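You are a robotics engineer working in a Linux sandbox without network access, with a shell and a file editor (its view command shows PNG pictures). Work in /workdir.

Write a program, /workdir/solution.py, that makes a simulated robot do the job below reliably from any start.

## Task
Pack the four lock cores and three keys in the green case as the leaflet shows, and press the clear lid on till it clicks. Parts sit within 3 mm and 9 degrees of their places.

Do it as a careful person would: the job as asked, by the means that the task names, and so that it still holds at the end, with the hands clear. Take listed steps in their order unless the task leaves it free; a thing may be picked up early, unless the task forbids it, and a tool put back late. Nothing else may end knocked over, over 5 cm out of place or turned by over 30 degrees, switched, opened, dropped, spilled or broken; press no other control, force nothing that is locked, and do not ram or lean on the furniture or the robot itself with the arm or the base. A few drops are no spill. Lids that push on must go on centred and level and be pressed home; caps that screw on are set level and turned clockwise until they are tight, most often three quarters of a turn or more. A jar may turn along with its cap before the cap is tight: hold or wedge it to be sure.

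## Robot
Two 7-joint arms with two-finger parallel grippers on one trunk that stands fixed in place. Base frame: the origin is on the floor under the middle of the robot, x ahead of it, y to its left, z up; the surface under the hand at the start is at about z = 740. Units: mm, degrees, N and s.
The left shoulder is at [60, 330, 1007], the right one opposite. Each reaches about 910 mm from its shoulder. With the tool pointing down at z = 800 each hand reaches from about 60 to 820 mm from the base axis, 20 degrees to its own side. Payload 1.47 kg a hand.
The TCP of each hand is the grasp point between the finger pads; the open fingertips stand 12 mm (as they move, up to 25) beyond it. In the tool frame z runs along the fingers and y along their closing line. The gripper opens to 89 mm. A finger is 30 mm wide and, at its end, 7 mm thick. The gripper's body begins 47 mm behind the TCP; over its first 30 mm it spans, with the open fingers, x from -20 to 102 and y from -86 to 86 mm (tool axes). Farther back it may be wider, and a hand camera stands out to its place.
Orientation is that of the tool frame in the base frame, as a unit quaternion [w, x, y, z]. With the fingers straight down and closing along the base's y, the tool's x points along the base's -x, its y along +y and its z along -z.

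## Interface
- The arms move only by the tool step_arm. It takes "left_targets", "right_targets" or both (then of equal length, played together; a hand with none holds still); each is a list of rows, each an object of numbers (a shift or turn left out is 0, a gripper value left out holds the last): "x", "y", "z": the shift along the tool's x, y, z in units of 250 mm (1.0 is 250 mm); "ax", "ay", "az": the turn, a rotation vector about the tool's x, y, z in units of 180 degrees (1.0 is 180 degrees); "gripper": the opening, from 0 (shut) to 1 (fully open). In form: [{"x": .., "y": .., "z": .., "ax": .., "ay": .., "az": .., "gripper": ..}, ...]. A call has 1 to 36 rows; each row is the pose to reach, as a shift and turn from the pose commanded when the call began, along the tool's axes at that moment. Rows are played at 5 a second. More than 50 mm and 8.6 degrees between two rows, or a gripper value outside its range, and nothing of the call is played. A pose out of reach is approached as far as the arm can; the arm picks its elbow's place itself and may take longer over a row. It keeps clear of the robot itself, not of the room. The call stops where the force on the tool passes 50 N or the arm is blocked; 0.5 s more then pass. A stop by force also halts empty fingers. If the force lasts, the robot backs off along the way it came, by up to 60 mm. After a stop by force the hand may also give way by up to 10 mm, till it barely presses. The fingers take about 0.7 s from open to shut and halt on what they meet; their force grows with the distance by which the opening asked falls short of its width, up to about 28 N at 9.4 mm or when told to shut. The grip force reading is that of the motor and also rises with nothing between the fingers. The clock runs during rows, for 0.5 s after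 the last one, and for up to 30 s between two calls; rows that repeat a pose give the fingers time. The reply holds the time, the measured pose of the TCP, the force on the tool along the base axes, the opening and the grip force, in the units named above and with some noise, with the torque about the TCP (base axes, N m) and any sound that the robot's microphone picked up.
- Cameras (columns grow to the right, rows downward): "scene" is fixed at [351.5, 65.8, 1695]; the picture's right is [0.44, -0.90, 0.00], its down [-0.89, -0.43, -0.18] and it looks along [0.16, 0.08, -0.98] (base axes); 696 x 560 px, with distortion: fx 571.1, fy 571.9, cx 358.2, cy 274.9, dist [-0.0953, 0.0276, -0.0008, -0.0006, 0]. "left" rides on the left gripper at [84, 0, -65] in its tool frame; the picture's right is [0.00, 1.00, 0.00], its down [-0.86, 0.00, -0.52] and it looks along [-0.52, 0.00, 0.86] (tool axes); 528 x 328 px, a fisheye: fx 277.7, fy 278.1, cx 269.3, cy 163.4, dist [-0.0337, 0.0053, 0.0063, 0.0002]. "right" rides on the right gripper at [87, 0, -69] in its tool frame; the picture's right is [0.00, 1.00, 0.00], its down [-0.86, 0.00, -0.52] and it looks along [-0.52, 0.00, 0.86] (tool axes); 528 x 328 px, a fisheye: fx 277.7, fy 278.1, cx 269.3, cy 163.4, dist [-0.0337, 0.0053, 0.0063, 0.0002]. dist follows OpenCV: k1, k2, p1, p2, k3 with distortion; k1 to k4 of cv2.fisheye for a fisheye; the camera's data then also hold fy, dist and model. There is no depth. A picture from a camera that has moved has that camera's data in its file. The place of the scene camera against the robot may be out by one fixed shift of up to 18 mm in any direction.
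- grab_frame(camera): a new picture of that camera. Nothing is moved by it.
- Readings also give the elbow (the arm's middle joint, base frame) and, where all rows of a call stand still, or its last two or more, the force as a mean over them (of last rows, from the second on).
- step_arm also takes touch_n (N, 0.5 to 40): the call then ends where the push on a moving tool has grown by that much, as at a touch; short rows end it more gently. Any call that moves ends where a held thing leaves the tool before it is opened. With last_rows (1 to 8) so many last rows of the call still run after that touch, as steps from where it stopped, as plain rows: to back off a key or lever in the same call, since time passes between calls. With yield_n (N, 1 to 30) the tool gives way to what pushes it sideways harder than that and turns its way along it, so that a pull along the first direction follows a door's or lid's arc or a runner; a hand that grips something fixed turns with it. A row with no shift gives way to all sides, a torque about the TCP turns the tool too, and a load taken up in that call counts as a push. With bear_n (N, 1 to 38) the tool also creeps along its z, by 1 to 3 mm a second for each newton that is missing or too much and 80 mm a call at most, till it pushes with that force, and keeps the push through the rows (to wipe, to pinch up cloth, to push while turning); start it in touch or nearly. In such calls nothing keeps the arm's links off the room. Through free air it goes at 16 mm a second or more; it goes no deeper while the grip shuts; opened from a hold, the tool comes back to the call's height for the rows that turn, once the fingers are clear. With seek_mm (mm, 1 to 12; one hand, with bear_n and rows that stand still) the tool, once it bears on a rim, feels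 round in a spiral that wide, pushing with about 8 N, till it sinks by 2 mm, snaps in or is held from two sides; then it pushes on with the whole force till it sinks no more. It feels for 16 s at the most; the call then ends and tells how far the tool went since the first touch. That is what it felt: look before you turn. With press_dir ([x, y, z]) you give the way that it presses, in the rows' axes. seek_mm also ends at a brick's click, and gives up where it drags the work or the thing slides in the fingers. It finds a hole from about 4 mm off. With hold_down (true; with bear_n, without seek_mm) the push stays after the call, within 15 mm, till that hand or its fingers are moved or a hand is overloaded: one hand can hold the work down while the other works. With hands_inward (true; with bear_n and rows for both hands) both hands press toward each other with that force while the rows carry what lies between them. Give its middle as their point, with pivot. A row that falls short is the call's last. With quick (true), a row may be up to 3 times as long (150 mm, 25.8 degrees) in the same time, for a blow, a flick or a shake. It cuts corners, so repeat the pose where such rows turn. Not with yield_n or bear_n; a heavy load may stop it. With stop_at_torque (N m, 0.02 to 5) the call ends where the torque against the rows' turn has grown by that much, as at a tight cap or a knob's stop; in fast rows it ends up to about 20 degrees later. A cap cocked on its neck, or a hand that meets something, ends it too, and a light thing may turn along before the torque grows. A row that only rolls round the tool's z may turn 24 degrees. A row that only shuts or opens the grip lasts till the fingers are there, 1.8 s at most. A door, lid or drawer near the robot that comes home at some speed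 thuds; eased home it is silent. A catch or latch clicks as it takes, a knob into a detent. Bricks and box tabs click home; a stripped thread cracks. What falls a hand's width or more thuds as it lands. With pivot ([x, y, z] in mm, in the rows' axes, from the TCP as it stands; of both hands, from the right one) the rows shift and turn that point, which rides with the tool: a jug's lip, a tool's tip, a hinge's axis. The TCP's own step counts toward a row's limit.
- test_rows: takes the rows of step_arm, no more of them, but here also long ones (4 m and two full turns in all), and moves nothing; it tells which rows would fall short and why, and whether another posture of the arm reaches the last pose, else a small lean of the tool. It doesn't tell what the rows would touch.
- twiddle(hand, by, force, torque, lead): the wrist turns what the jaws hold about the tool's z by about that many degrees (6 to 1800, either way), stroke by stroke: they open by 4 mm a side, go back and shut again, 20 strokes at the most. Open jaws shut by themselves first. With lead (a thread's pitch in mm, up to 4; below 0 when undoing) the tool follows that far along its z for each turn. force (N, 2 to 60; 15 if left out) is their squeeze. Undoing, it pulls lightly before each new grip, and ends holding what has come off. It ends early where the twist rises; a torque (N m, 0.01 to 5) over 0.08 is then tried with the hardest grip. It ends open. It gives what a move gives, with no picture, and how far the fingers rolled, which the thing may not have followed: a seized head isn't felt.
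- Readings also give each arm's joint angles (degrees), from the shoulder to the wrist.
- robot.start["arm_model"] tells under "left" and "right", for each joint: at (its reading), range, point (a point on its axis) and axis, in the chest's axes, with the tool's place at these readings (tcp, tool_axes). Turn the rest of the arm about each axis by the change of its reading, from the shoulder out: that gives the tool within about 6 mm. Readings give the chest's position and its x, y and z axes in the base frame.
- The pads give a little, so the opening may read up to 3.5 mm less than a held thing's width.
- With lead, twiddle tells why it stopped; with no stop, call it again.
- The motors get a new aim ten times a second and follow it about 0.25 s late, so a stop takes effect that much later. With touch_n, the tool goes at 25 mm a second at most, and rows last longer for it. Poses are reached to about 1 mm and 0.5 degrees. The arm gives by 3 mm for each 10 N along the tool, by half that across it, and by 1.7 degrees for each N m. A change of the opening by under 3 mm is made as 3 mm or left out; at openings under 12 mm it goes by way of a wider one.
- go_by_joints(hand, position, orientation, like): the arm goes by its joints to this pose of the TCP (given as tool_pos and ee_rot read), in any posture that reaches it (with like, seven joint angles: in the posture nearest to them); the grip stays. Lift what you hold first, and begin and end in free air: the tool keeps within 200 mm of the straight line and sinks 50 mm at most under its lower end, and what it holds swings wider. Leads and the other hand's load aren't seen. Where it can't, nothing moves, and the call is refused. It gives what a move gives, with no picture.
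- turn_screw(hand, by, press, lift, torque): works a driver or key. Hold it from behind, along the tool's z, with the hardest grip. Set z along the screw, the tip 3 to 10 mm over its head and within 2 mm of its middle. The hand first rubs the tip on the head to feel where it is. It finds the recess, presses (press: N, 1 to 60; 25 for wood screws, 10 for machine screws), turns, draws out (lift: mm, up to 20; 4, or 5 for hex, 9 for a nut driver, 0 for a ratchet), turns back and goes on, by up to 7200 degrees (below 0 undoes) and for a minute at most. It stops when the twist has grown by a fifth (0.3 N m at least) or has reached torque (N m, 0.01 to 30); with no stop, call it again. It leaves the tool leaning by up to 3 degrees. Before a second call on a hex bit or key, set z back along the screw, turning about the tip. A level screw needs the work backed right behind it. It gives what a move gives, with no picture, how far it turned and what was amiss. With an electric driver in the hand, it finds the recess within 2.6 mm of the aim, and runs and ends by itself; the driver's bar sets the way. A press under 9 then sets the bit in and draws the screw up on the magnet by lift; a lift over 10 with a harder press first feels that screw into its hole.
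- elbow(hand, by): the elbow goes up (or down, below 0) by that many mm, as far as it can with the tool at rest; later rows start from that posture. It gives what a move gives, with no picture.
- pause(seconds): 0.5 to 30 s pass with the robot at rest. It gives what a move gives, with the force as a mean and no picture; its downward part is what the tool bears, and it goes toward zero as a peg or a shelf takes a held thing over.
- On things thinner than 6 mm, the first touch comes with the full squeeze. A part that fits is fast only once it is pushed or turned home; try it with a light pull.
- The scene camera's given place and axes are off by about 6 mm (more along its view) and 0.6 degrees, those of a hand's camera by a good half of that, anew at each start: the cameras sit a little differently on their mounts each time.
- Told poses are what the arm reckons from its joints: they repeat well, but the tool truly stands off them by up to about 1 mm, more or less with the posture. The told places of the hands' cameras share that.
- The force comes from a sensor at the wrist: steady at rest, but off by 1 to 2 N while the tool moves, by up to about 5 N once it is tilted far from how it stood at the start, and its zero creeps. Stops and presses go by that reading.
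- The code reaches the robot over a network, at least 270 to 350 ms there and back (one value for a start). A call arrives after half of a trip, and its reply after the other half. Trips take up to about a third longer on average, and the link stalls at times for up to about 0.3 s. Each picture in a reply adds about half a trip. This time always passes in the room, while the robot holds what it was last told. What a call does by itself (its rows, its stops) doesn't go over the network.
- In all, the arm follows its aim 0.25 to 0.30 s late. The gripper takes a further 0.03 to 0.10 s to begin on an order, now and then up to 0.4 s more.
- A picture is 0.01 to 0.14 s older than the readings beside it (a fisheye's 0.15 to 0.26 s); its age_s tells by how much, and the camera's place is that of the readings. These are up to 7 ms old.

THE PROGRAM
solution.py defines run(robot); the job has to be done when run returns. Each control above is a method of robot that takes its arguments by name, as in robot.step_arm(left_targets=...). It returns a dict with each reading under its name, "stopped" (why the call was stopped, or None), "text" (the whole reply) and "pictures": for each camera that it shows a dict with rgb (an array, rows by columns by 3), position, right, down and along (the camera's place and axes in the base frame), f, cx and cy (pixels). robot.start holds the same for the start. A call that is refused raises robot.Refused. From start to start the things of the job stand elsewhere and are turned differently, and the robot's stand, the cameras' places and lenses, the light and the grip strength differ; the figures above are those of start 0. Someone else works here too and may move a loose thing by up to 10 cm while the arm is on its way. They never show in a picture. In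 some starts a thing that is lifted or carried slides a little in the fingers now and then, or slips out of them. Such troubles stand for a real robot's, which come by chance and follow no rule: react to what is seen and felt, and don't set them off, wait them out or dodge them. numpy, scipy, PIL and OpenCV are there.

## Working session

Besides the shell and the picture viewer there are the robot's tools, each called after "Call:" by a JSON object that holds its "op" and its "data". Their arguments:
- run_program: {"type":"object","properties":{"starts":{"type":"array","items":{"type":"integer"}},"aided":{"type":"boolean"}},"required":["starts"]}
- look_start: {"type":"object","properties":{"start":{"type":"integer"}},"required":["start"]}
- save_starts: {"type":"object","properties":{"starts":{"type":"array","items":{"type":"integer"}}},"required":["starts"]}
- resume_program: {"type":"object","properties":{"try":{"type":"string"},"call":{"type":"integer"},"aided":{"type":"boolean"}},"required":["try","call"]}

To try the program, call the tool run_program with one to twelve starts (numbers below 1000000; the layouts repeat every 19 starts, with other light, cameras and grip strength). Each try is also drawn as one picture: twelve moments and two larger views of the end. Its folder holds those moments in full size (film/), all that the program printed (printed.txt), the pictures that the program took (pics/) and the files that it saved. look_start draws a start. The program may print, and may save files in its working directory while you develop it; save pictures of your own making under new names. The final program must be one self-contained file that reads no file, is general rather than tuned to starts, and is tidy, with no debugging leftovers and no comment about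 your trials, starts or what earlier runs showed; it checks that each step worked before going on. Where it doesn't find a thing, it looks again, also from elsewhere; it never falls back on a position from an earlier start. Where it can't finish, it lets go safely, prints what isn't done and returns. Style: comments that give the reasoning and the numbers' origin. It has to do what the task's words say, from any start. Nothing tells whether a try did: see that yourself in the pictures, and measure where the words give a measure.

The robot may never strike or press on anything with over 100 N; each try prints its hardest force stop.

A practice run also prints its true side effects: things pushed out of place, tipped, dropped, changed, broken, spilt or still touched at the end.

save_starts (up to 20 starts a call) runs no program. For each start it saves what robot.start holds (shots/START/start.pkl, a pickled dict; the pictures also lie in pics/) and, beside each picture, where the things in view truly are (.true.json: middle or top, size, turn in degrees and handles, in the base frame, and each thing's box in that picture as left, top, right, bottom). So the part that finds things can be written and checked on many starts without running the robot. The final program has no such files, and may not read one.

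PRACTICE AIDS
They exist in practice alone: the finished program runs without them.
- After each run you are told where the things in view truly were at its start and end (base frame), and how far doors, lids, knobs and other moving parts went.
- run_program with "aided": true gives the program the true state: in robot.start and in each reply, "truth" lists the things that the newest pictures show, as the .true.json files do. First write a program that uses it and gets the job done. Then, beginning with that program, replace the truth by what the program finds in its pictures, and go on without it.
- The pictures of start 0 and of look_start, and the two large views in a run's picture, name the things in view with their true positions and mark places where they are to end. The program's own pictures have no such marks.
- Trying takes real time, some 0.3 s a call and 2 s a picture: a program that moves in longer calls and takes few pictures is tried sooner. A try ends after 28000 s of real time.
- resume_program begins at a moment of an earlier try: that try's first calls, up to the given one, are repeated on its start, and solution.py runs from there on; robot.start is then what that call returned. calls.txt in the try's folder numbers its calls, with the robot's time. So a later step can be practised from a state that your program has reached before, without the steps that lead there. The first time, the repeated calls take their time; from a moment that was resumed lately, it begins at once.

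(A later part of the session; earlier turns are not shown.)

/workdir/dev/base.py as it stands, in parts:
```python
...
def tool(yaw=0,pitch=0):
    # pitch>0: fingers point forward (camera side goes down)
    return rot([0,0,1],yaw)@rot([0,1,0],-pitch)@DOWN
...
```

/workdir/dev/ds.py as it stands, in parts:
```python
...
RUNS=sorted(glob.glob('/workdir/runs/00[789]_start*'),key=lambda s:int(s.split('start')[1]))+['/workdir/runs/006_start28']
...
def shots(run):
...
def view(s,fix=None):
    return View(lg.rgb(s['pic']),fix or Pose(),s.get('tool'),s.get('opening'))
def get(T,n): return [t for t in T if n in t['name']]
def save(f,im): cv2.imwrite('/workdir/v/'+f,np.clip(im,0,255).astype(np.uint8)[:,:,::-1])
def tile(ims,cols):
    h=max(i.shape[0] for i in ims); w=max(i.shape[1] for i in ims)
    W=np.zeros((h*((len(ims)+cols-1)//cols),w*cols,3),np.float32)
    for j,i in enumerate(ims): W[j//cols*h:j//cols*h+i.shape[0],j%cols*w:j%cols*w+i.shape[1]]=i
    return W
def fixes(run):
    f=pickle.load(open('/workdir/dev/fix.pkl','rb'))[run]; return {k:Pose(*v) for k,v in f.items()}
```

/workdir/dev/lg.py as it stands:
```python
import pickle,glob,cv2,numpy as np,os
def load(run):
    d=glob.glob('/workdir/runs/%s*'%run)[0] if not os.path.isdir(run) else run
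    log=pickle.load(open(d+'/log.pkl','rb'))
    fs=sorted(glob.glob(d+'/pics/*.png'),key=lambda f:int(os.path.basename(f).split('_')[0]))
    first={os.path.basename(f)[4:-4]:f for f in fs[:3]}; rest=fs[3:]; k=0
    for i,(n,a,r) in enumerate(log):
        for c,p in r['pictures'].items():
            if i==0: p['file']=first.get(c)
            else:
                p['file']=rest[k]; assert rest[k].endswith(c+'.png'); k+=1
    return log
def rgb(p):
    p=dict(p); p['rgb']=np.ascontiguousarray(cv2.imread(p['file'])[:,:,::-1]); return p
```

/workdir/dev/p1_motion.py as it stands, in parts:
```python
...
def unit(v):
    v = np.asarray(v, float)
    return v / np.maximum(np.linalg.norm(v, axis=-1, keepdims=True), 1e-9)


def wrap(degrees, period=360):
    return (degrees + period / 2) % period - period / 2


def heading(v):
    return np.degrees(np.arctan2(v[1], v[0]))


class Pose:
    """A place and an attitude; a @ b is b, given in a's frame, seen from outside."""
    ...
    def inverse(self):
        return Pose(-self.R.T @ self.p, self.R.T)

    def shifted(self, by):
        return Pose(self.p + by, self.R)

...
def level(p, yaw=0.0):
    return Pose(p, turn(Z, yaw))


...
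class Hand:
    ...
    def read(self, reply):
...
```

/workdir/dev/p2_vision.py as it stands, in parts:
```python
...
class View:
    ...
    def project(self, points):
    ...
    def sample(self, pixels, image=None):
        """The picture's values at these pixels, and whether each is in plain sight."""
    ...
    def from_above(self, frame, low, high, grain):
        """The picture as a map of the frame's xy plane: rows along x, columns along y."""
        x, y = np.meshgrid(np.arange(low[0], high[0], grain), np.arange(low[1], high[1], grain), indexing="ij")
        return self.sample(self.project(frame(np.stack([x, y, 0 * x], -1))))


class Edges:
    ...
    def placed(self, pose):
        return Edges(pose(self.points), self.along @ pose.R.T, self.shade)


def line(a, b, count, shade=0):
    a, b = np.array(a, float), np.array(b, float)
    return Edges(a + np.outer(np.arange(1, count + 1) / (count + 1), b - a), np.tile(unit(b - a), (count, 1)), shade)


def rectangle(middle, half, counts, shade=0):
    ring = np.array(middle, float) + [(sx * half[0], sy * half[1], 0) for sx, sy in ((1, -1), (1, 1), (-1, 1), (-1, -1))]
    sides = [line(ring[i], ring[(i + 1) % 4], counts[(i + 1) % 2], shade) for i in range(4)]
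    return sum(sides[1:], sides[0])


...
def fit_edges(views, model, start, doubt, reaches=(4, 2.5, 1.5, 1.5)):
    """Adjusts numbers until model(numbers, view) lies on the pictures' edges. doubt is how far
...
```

View /workdir/v/o1.png

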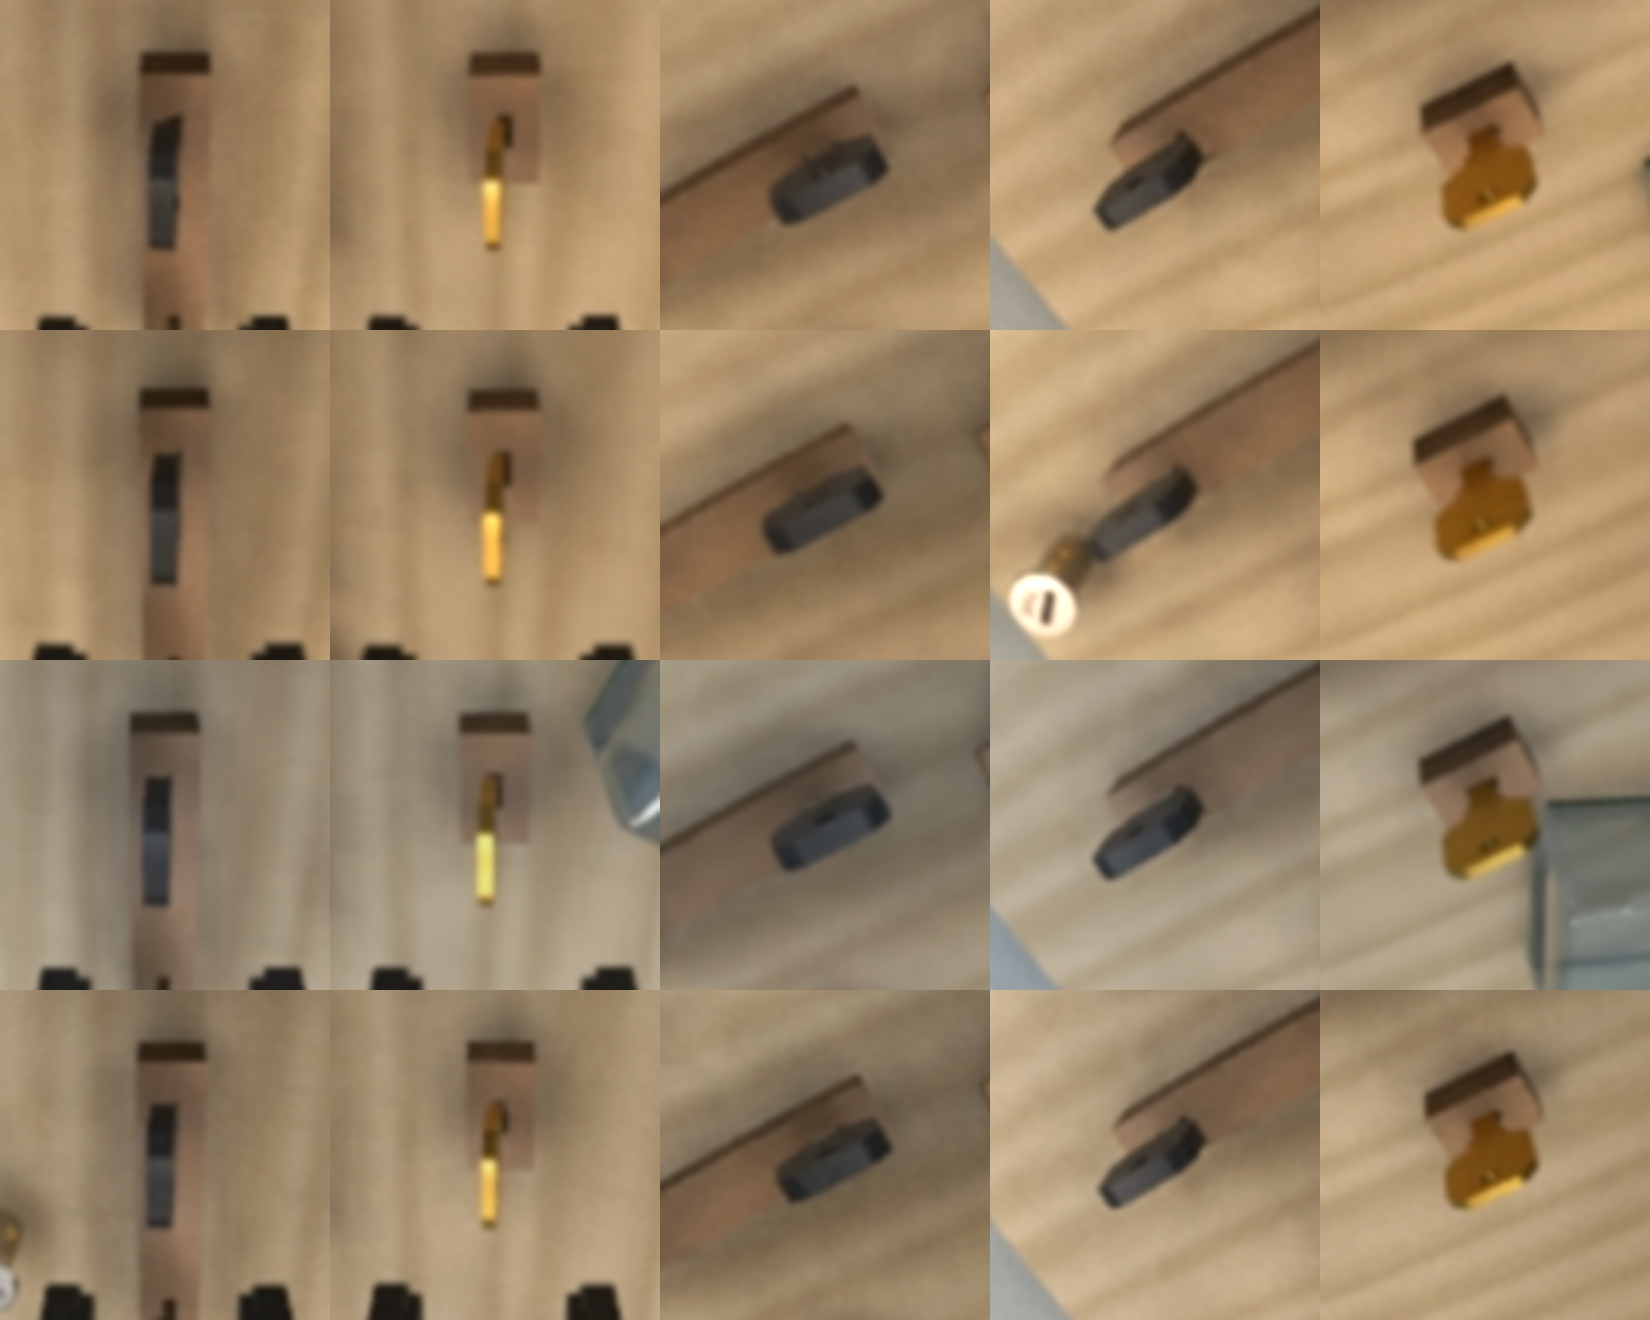

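```bash
cd /workdir/dev; cat > t_m.py <<'E'
from ds import *
run=RUNS[3]; S,T=shots(run); F=fixes(run); ims=[]
for z in (763,755):
    acc=0;W=0
    for s in S:
        if s['tag'] in('survey','keys','calib'):
            v=view(s,F[s['cam']]); c=F['case_'+s['cam']]
            fr=level((*c.p[:2],z)); rgb,seen=v.from_above(fr,(-70,-210),(70,210),0.25)
            x,y=np.meshgrid(np.arange(-70,70,.25),np.arange(-210,210,.25),indexing='ij'); cp=v.camera.p
            w=seen*((cp[2]-z)/np.sqrt((x+c.p[0]-cp[0])**2+(y+c.p[1]-cp[1])**2+(cp[2]-z)**2))**8
            acc=acc+rgb*w[...,None]; W=W+w
    im=acc/(W[...,None]+1e-6)*1.3
    for x in range(-60,70,10): im[(x+70)*4,::(4 if x%50 else 1)]=(0,0,255)
    for y in range(-200,210,10): im[::(4 if y%50 else 1),(y+210)*4]=(0,0,255)
    ims.append(im[::-1,::-1])
save('o1.png',tile(ims,1))
E
python3 t_m.py
```

```text
(no output)
```

View /workdir/v/o1.png

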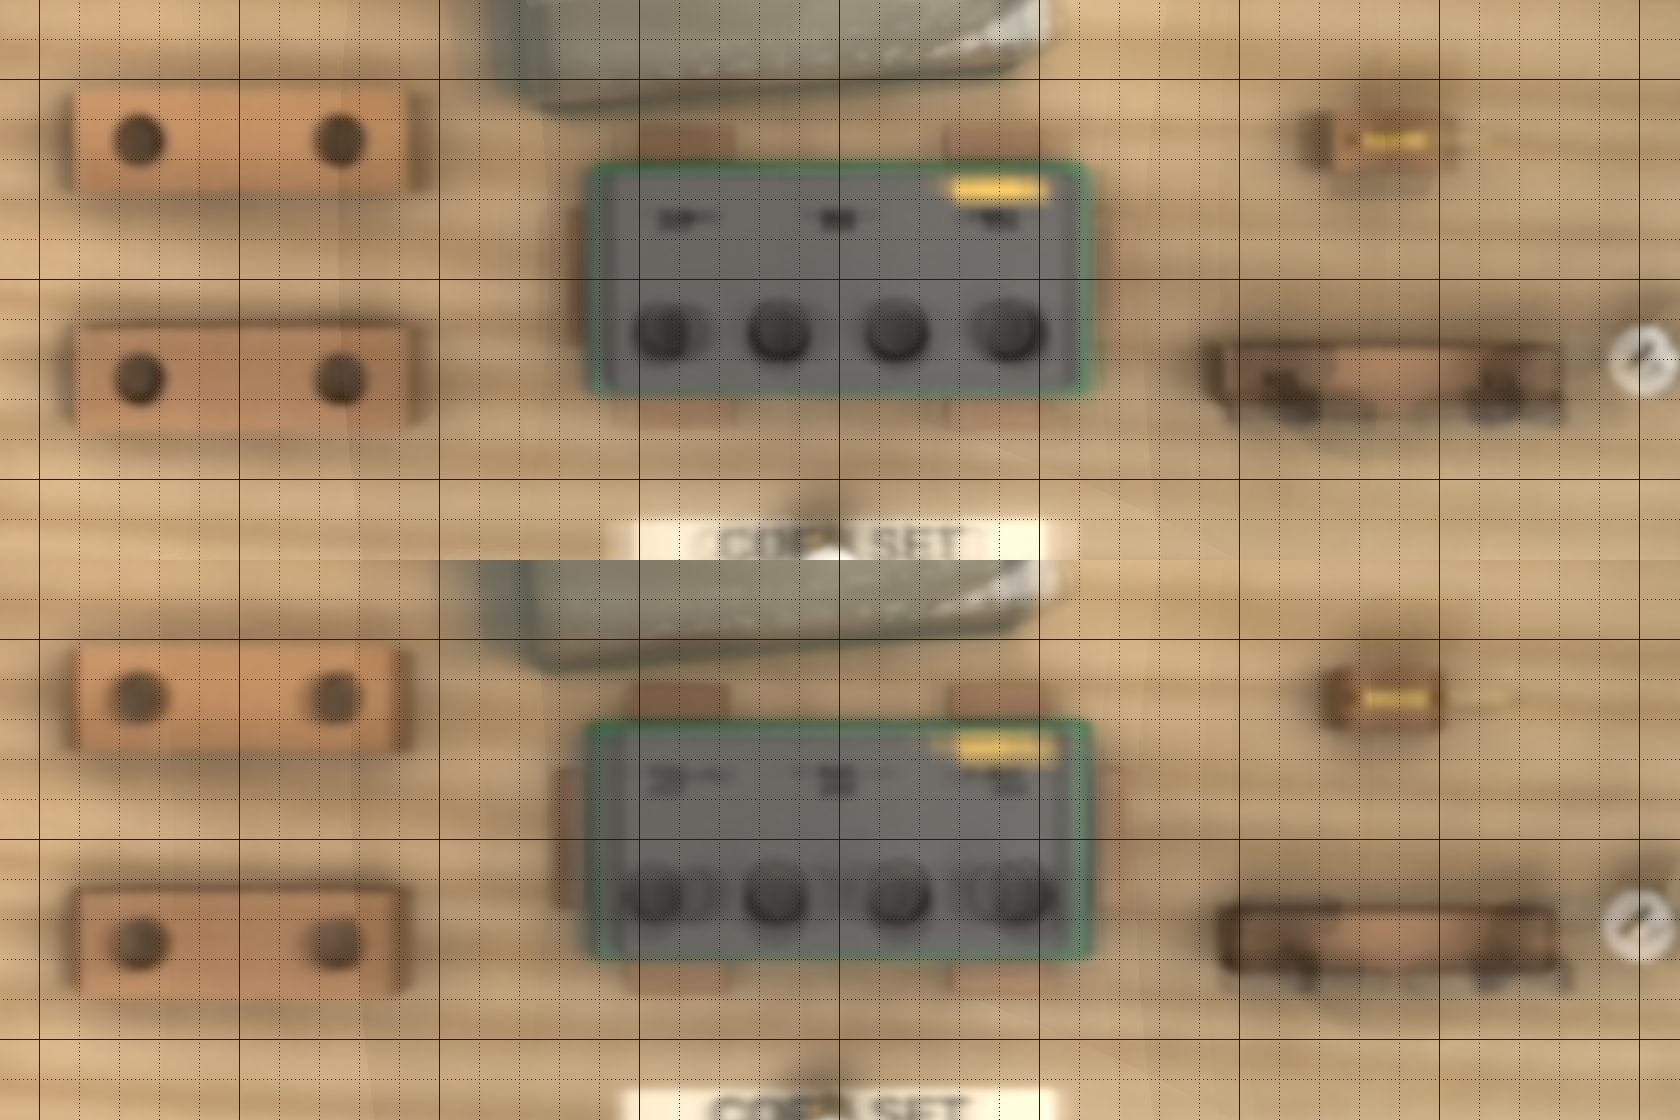

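```bash
cd /workdir/dev; cat > p3_find.py <<'E'


# ---------------------------------------------------------------- finding the loose things

def spoke(degrees):
    return np.array([np.cos(np.radians(degrees)), np.sin(np.radians(degrees)), 0])


class Chart:
    """A level patch of the room, cut into cells, on which the pictures vote. A thing's face
    has its true size and place here, in every picture, if it lies at the chart's height."""

    def __init__(self, middle, half, grain):
        self.frame, self.grain = Pose(middle), grain
        self.half = np.ceil(np.array(half) / grain) * grain
        x, y = np.meshgrid(*(np.arange(-h, h, grain) for h in self.half), indexing="ij")
        self.points = self.frame(np.stack([x, y, 0 * x], -1))

    def at(self, image, offset):
        """For each cell, the image's value this far (mm) from it."""
        shift = np.float32([[1, 0, offset[1] / self.grain], [0, 1, offset[0] / self.grain]])
        return cv2.warpAffine(image, shift, image.shape[1::-1], flags=cv2.INTER_LINEAR | cv2.WARP_INVERSE_MAP,
                              borderMode=cv2.BORDER_REPLICATE)

    def vote(self, views, judge, margin, slack=1):
        """The mean over the pictures of judge(chart, log colours), a list of score maps. Steep
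        looks count most, and a picture may be off by slack cells."""
        total, weights = 0.0, np.zeros(self.points.shape[:2], np.float32)
        for view in views:
            rgb, seen = view.sample(view.project(self.points))
            seen = cv2.erode(seen.astype(np.uint8), np.ones((2 * int(margin / self.grain) + 1,) * 2))
            steepness = unit(view.camera.p - self.points)[..., 2].astype(np.float32)
            weight = seen * (steepness > 0.45) * steepness ** 4
            scores = [cv2.dilate(np.maximum(score, 0), np.ones((2 * slack + 1,) * 2))
                      for score in judge(self, np.log(rgb + 10))]
            total, weights = total + weight * np.array(scores), weights + weight
        return total / (weights + 0.005)


def face_score(chart, colour):
    """A core's face: an even disc of 17 mm. It mirrors the lamp and is then white, or else is
    as grey as the table and shows its keyway, a dark bar of 8 by 2.5 mm just off the middle."""
    spokes = [spoke(a) for a in np.arange(0, 360, 22.5)]
    inner, outer = (np.array([chart.at(colour, r * s) for s in spokes]) for r in (6.5, 10.5))
    grey, face = colour.mean(2), inner.mean((0, 3))
    rim = np.minimum(np.sqrt(((inner - outer) ** 2).mean(-1)) / 0.08, 1).mean(0)
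    uneven = np.sqrt(((inner - inner.mean(0)) ** 2).mean(-1)).mean(0)
    white = np.partition((inner - outer).mean(-1), 1, axis=0)[1]
    bar = face - np.min([np.max([chart.at(grey, 1.3 * s + t * np.cross(Z, s)) for t in (-2.7, 0, 2.7)], 0)
                         for s in spokes], 0)
    marks = np.minimum(np.clip(white / 0.3, 0, 1) + np.clip(bar / 0.5, 0, 1), 1)
    return [0.6 * rim + marks - 5 * uneven - 3 * np.maximum(4.2 - face, 0)]  # holes are darker than 4.2


def streak_score(chart, colour, headings):
    """A lying core, for each heading: the lamp makes a bright streak of its whole length
    between dark flanks, which ends with the core."""
    grey, scores = colour[..., 2], []  # in blue, wood and brass are dark
    for along in map(spoke, headings):
        across = 4.7 * np.cross(Z, along)
        ridge = np.minimum(grey - np.maximum(chart.at(grey, across), chart.at(grey, -across)), 0.7)
        stations = [chart.at(ridge, t * along) for t in (-10, -5, 0, 5, 10)]
        beyond = np.maximum(*(chart.at(ridge, t * along) for t in (-18, 18)))
        scores.append(1.5 * (np.min(stations, 0) + np.mean(stations, 0) - np.maximum(beyond, 0)))
    return scores


def edge_score(chart, colour):
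    """Edges, for twelve directions 15 degrees apart. Faint ones count as much as strong ones."""
    dx, dy = (cv2.Sobel(colour, cv2.CV_32F, a, 1 - a) / 8 for a in (0, 1))
    strength = [np.sqrt(((dx * s[0] + dy * s[1]) ** 2).mean(-1)) for s in map(spoke, range(90, 270, 15))]
    return [np.minimum((strength[i] - strength[i - 6]) / 0.05, 1) for i in range(12)]
E
cat > t_f.py <<'E'
from ds import *
P=[];N=[];PL=[];NL=[];LID=[]
H=np.arange(0,180,15)
for run in RUNS:
    S,T=shots(run); F=fixes(run); b=np.array(get(T,'kit board')[0]['centre'][:2]); V=[]
    for s in S:
        if s['tag']=='survey':
            v=view(s,F[s['cam']]); v.camera=v.camera.shifted(F['case_left'].p-F['case_'+s['cam']].p); V.append(v)
    t0=time.time(); lid=get(T,'lid')[0]
    for z in (740,749):
        ch=Chart((b[0]-50,b[1],z+27),(200,360),1.5); s=ch.vote(V,face_score,10)[0]
        ch2=Chart((b[0]-50,b[1],z+11),(200,360),1.5); s2=ch2.vote(V,lambda c,k:streak_score(c,k,H),16); a2=s2.argmax(0); s2=s2.max(0)
        xy=ch.points[...,:2]-b; on=np.maximum(abs(xy[...,0])-130,abs(xy[...,1])-230); ok=(on>4) if z==740 else (on<2)
        near=(abs(xy[...,0]+50)<36)&(abs(xy[...,1])<70)|~ok
        q=level(lid['centre'],lid['yaw']).inverse()(ch.points); near|=(abs(q[...,0])<68)&(abs(q[...,1])<35)
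        for t in get(T,'matched'):
            c=np.array(t['centre'][:2])-b; d=np.linalg.norm(xy-c,axis=-1); near|=d<22
            if (max(abs(c[0])-130,abs(c[1])-230)<0)==(z==749):
                m=s if t['tilt']<20 else s2; i=np.unravel_index(np.argmax(np.where(d<6,m,-9)),m.shape)
                (P if t['tilt']<20 else PL).append((round(float(m[i]),2),run[-2:],c.tolist(),round(float(d[i]),1),round(float((s2 if t['tilt']<20 else s)[d<15].max()),2)))
        for m,L in((s,N),(s2,NL)):
            i=np.unravel_index(np.argmax(np.where(near,-9,m)),m.shape); L.append((round(float(m[i]),2),run[-2:],z,xy[i].round().tolist()))
    t1=time.time()
    M=[Chart((b[0]-40,b[1],z),(240,360),2.) for z in(749,796)]; E=[c.vote(V,edge_score,2,1) for c in M]; best=(0,)
    for yaw in range(0,180,5):
        e=rectangle((0,0,0),(62,29),(10,5)).placed(level((0,0,0),yaw))
        sc=sum(M[0].at(E[0][k]+E[1][k],p) for p,k in zip(e.points,np.round(np.degrees(np.arctan2(e.along[:,1],e.along[:,0]))/15).astype(int)%12))/60
        xy=M[0].points[...,:2]-b; sc[(abs(xy[...,0]+50)<55)&(abs(xy[...,1])<90)|(xy[...,0]>135)|(xy[...,1]>330)]=0
        d=np.linalg.norm(M[0].points[...,:2]-lid['centre'][:2],axis=-1)
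        LID.append((run[-2:],sc[d<12].max(),sc[d>25].max()))
        if sc.max()>best[0]: best=(round(float(sc.max()),2),(M[0].points.reshape(-1,3)[sc.argmax(),:2]-lid['centre'][:2]).tolist(),wrap(yaw-lid['yaw'],180))
    print(run[-2:],best,round(float(max(l[2] for l in LID if l[0]==run[-2:])),2),round(t1-t0,1),round(time.time()-t1,1))
P.sort();N.sort(reverse=True);PL.sort();NL.sort(reverse=True)
print(*P[:4],'other',max(p[4] for p in P),*N[:4],'lying',*PL,*NL[:6],sep='\n')
E
python3 t_f.py
```

```text
19 (0.99, [-3.0, -1.0], -1.0) 0.77 3.8 1.1
20 (0.99, [-2.0, -1.0], 0.0) 0.79 3.3 1.0
21 (0.95, [-2.0, -2.0], 2.0) 0.77 3.4 1.0
22 (0.98, [-3.0, 0.0], 0.0) 0.78 3.1 0.9
23 (0.97, [-1.0, 0.0], 0.0) 0.78 3.2 1.0
24 (0.98, [-2.0, 1.0], -3.0) 0.78 3.2 1.0
25 (0.99, [-1.0, 0.0], 2.0) 0.76 3.3 1.0
26 (0.99, [-2.0, 0.0], 3.0) 0.76 3.2 1.0
27 (0.99, [-3.0, 1.0], 0.0) 0.78 3.3 1.0
29 (0.98, [-4.0, -2.0], -2.0) 0.78 3.3 1.0
30 (0.96, [-1.0, 0.0], -1.0) 0.79 3.3 1.1
31 (0.96, [1.0, -1.0], 0.0) 0.8 3.2 0.9
32 (0.97, [-2.0, 1.0], 2.0) 0.79 3.2 0.9
33 (0.99, [1.0, -1.0], 0.0) 0.8 3.2 0.9
34 (0.97, [1.0, -2.0], -1.0) 0.77 3.2 1.0
35 (0.95, [-3.0, 0.0], -2.0) 0.78 3.3 1.0
36 (0.96, [-1.0, -1.0], 0.0) 0.81 3.3 1.0
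37 (0.98, [0.0, 1.0], 1.0) 0.76 3.3 1.0
28 (0.96, [-1.0, 0.0], -2.0) 0.77 3.4 1.0
(1.08, '28', [-84.0, 311.0], 1.4, 0.05)
(1.13, '27', [96.0, 247.0], 3.6, 0.2)
(1.16, '25', [-127.0, 179.0], 1.1, 0.11)
(1.17, '34', [-71.0, 209.0], 1.8, 0.09)
other
0.22
(1.02, '21', 749, [-72.0, 122.0])
(0.93, '34', 749, [-72.0, 123.0])
(0.9, '36', 749, [-76.0, 122.0])
(0.89, '37', 749, [-72.0, 123.0])
lying
(1.44, '23', [-153.0, -106.0], 3.5, 0.46)
(1.54, '27', [-60.0, 254.0], 2.7, 0.37)
(1.58, '25', [-138.0, 71.0], 2.1, 0.36)
(1.72, '32', [8.0, 251.0], 1.4, 0.38)
(1.95, '19', [-39.0, 249.0], 1.8, 0.35)
(2.09, '21', [-151.0, -89.0], 1.1, 0.5)
(2.09, '26', [-144.0, 112.0], 1.1, 0.33)
(0.58, '23', 749, [-122.0, 10.0])
(0.57, '24', 749, [-112.0, 12.0])
(0.57, '22', 749, [-11.0, 42.0])
(0.55, '33', 749, [-120.0, 9.0])
(0.53, '36', 749, [-122.0, 9.0])
(0.53, '27', 749, [-120.0, 12.0])
```

```bash
cd /workdir/dev; python3 - <<'E'
s=open('p3_find.py').read()
s=s.replace('''    bar = face - np.min([np.max([chart.at(grey, 1.3 * s + t * np.cross(Z, s)) for t in (-2.7, 0, 2.7)], 0)
                         for s in spokes], 0)
''','''    bar = np.max([np.minimum(face, np.minimum(chart.at(grey, 5 * s), chart.at(grey, -2.5 * s)) + 0.15)
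                  - np.max([chart.at(grey, 1.3 * s + t * np.cross(Z, s)) for t in (-2.7, 0, 2.7)], 0)
                  for s in spokes], 0)
''')
open('p3_find.py','w').write(s)
E
cat > t_f2.py <<'E'
from ds import *
P=[];N=[];PL=[];NL=[];ERR=[]
H=np.arange(0,180,15)
for run in RUNS:
    S,T=shots(run); F=fixes(run); b=np.array(get(T,'kit board')[0]['centre'][:2]); lid=get(T,'lid')[0]
    V=[view(s,F[s['cam']]) for s in S if s['tag']=='survey']
    for tag,views in [('survey',V)]+[('core',[view(s,F[s['cam']])]) for s in S if s['tag']=='core']:
      mid,half=((b[0]-50,b[1]),(200,360)) if tag=='survey' else (views[0].tool((10,0,80))[:2],(50,50))
      for z in (740,749):
        ch=Chart((*mid,z+27),half,1.5); s=ch.vote(views,face_score,10)[0]
        s2=Chart((*mid,z+11),half,1.5).vote(views,lambda c,k:streak_score(c,k,H),16).max(0) if tag=='core' else s*0
        xy=ch.points[...,:2]-b; on=np.maximum(abs(xy[...,0])-130,abs(xy[...,1])-230); ok=(on>4) if z==740 else (on<2)
        near=(abs(xy[...,0]+50)<36)&(abs(xy[...,1])<70)|~ok
        q=level(lid['centre'],lid['yaw']).inverse()(ch.points); near|=(abs(q[...,0])<68)&(abs(q[...,1])<35)
        for t in get(T,'matched'):
            c=np.array(t['centre'][:2])-b; d=np.linalg.norm(xy-c,axis=-1); near|=d<22
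            if (max(abs(c[0])-130,abs(c[1])-230)<0)==(z==749) and (tag=='survey' and t['tilt']<20 or np.linalg.norm(c+b-mid)<5):
                m=s if t['tilt']<20 else s2; i=np.unravel_index(np.argmax(np.where(d<6,m,-9)),m.shape)
                (P if t['tilt']<20 else PL).append((round(float(m[i]),2),tag,run[-2:],c.tolist(),round(float(d[i]),1),round(float((s2 if t['tilt']<20 else s)[d<15].max()),2)))
                if tag=='core' and t['tilt']<20:
                    e=arc((0,0,0),8.5,24); p=ch.points[i]
                    n,ag=fit_edges(views,lambda n,_:e.placed(Pose((*n,p[2]))),p[:2],[3,3],(5,3,2,1.5)); ERR.append((round(np.linalg.norm(n-b-c),1),round(ag,2),round(unit(views[0].camera.p-p)[2],2)))
        for m,L in((s,N),(s2,NL)):
            i=np.unravel_index(np.argmax(np.where(near,-9,m)),m.shape); L.append((round(float(m[i]),2),tag,run[-2:],z,xy[i].round().tolist()))
P.sort();N.sort(reverse=True);PL.sort();NL.sort(reverse=True)
print(*P[:8],'other',max(p[5] for p in P),*N[:8],'lying',*PL[:5],*NL[:4],sep='\n')
ERR=np.array(ERR); print(len(ERR),np.percentile(ERR,[0,5,50,95,100],axis=0)); print(ERR[np.argsort(-ERR[:,0])[:6]])
E
python3 t_f2.py
```

```text
(0.63, 'core', '28', [-48.0, -93.0], 2.6, 0.37)
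(0.92, 'core', '36', [-145.0, -17.0], 2.4, 0.23)
(0.97, 'core', '21', [-122.0, -14.0], 1.7, 0.16)
(1.02, 'core', '27', [96.0, 247.0], 2.8, 0.4)
(1.03, 'core', '36', [-40.0, -112.0], 1.8, 0.21)
(1.04, 'core', '27', [-114.0, -132.0], 3.1, 0.26)
(1.05, 'core', '30', [-89.0, -204.0], 0.8, 0.38)
(1.06, 'core', '25', [-143.0, -52.0], 1.8, 0.22)
other
0.52
(1.32, 'core', '20', 749, [-73.0, 187.0])
(1.29, 'core', '36', 749, [-81.0, 133.0])
(1.28, 'core', '26', 749, [-77.0, 134.0])
(1.13, 'core', '23', 749, [-80.0, 185.0])
(1.12, 'core', '24', 749, [-82.0, 181.0])
(1.11, 'core', '23', 749, [-18.0, 186.0])
(1.1, 'core', '27', 749, [-80.0, 164.0])
(1.06, 'core', '23', 749, [-93.0, 176.0])
lying
(1.07, 'core', '27', [-60.0, 254.0], 3.0, 0.57)
(1.17, 'core', '25', [-138.0, 71.0], 3.1, 0.34)
(1.41, 'core', '32', [8.0, 251.0], 1.8, 0.77)
(1.42, 'core', '19', [-39.0, 249.0], 2.5, 0.74)
(1.5, 'core', '23', [-153.0, -106.0], 0.4, 0.44)
(1.04, 'core', '37', 749, [-124.0, 3.0])
(0.82, 'core', '35', 749, [-78.0, -120.0])
(0.79, 'core', '19', 749, [-126.0, 5.0])
(0.74, 'core', '23', 749, [-129.0, 19.0])
138 [[0.   0.46 0.83]
 [0.2  0.54 0.88]
 [0.7  0.71 0.89]
 [1.7  0.96 0.9 ]
 [2.7  1.   0.91]]
[[2.7  0.58 0.89]
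 [2.6  0.62 0.9 ]
 [2.   0.67 0.9 ]
 [2.   0.71 0.89]
 [2.   0.67 0.9 ]
 [1.8  0.75 0.9 ]]
```

```bash
cd /workdir/dev; cat > t_d.py <<'E'
from ds import *
def core_edges(pose,view,rb=6.2,t=2.5,rf=8.5):
    eye=pose.inverse()(view.camera.p); a=heading(eye); side=spoke(a+90)
    e=arc((0,0,0),rf,24)+arc((0,0,-t),rf,8,a-70,140)+arc((0,0,-27),rb,8,a-80,160)
    for s in(-1,1): e=e+line(s*rb*side-Z*13,s*rb*side-Z*27,6)
    return e.placed(pose)
def outline(view,points,step=2.5,shade=0):
    ring=points[cv2.convexHull(view.project(points).astype(np.float32),returnPoints=False).ravel()]
    return ring
R=[];ims=[]
for run in RUNS[:10]:
    S,T=shots(run); F=fixes(run)
    for t in get(T,'matched'):
        if t['tilt']>20: continue
        top=np.array(t['centre'][:2]+[776. if t['centre'][2]>758 else 767.])
        V=[view(s,F[s['cam']]) for s in S if s['tag']=='core' and np.linalg.norm(s['tool']((10,0,80))-top)<5]
        if len(V)!=2: continue
        def model(n,v): return core_edges(Pose((*n[:2],top[2]) if v is V[0] else (*n[2:4],top[2])),v,*n[4:])
        n,ag=fit_edges(V,model,[*top[:2],*top[:2],6.2,2.5,8.5],[3,3,3,3,1,1,1],(3,2,1.5,1.5))
        R.append([*n[4:],ag,*(n[:2]-n[2:4])])
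        if len(ims)<24:
            for v in V:
                c=v.project(top-Z*8); im=cv2.resize(cv2.getRectSubPix(v.rgb,(56,56),tuple(map(float,c))),None,fx=4,fy=4,interpolation=cv2.INTER_CUBIC)*1.2
                for p in (v.project(model(n,v).points)-c+27.5+.5)*4: cv2.circle(im,tuple(p.astype(int).tolist()),1,(255,0,0),-1)
                ims.append(im)
R=np.array(R); print(np.percentile(R,[10,50,90],axis=0).round(2)); save('o1.png',tile(ims,8))
# lid
def box_edges(h,z0,z1):
    e=rectangle((0,0,z1),h,(16,8))+rectangle((0,0,z0),h,(16,8))
    return e
R=[];ims=[]
for run in RUNS:
    S,T=shots(run); F=fixes(run); l=get(T,'lid')[0]; V=[view(s,F[s['cam']]) for s in S if s['tag']=='lid']
    model=lambda n,v:(rectangle((0,0,n[7]),n[3:5],(16,8))+rectangle((0,0,0),n[5:7],(16,8))).placed(level((*n[:2],749),n[2]))
    n,ag=fit_edges(V,model,[*l['centre'][:2],l['yaw'],62.5,29.5,62.5,29.5,47],[3,3,2,1,1,1,1,1],(3,2,1.5,1.5))
    R.append([*(n[:3]-[*l['centre'][:2],l['yaw']]),*n[3:],ag])
    if len(ims)<6:
        for v in V:
            c=v.project(np.array(l['centre'])); im=cv2.resize(cv2.getRectSubPix(v.rgb,(220,220),tuple(map(float,c))),None,fx=2.5,fy=2.5,interpolation=cv2.INTER_CUBIC)*1.2
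            for p in (v.project(model(n,v).points)-c+110)*2.5: cv2.circle(im,tuple(p.astype(int).tolist()),1,(255,0,0),-1)
            ims.append(im)
print(np.percentile(R,[0,10,50,90,100],axis=0).round(2)); save('o2.png',tile(ims,3))
E
python3 t_d.py
```

```text
[[ 5.89  0.35  7.94  0.69 -0.44 -0.75]
 [ 6.07  0.62  8.03  0.8  -0.01 -0.2 ]
 [ 6.24  2.64  8.18  0.88  0.37  0.7 ]]
[[-1.44 -1.64 -0.78 61.57 28.48 59.87 26.75 45.44  0.57]
 [-1.02 -0.39 -0.56 61.7  28.66 59.9  26.85 45.84  0.6 ]
 [-0.07  0.31 -0.17 62.17 29.31 60.4  29.38 46.84  0.68]
 [ 1.22  0.96  0.38 62.89 29.46 62.24 30.28 47.3   0.91]
 [ 1.51  1.32  0.63 63.53 29.55 64.07 30.34 48.    0.95]]
```

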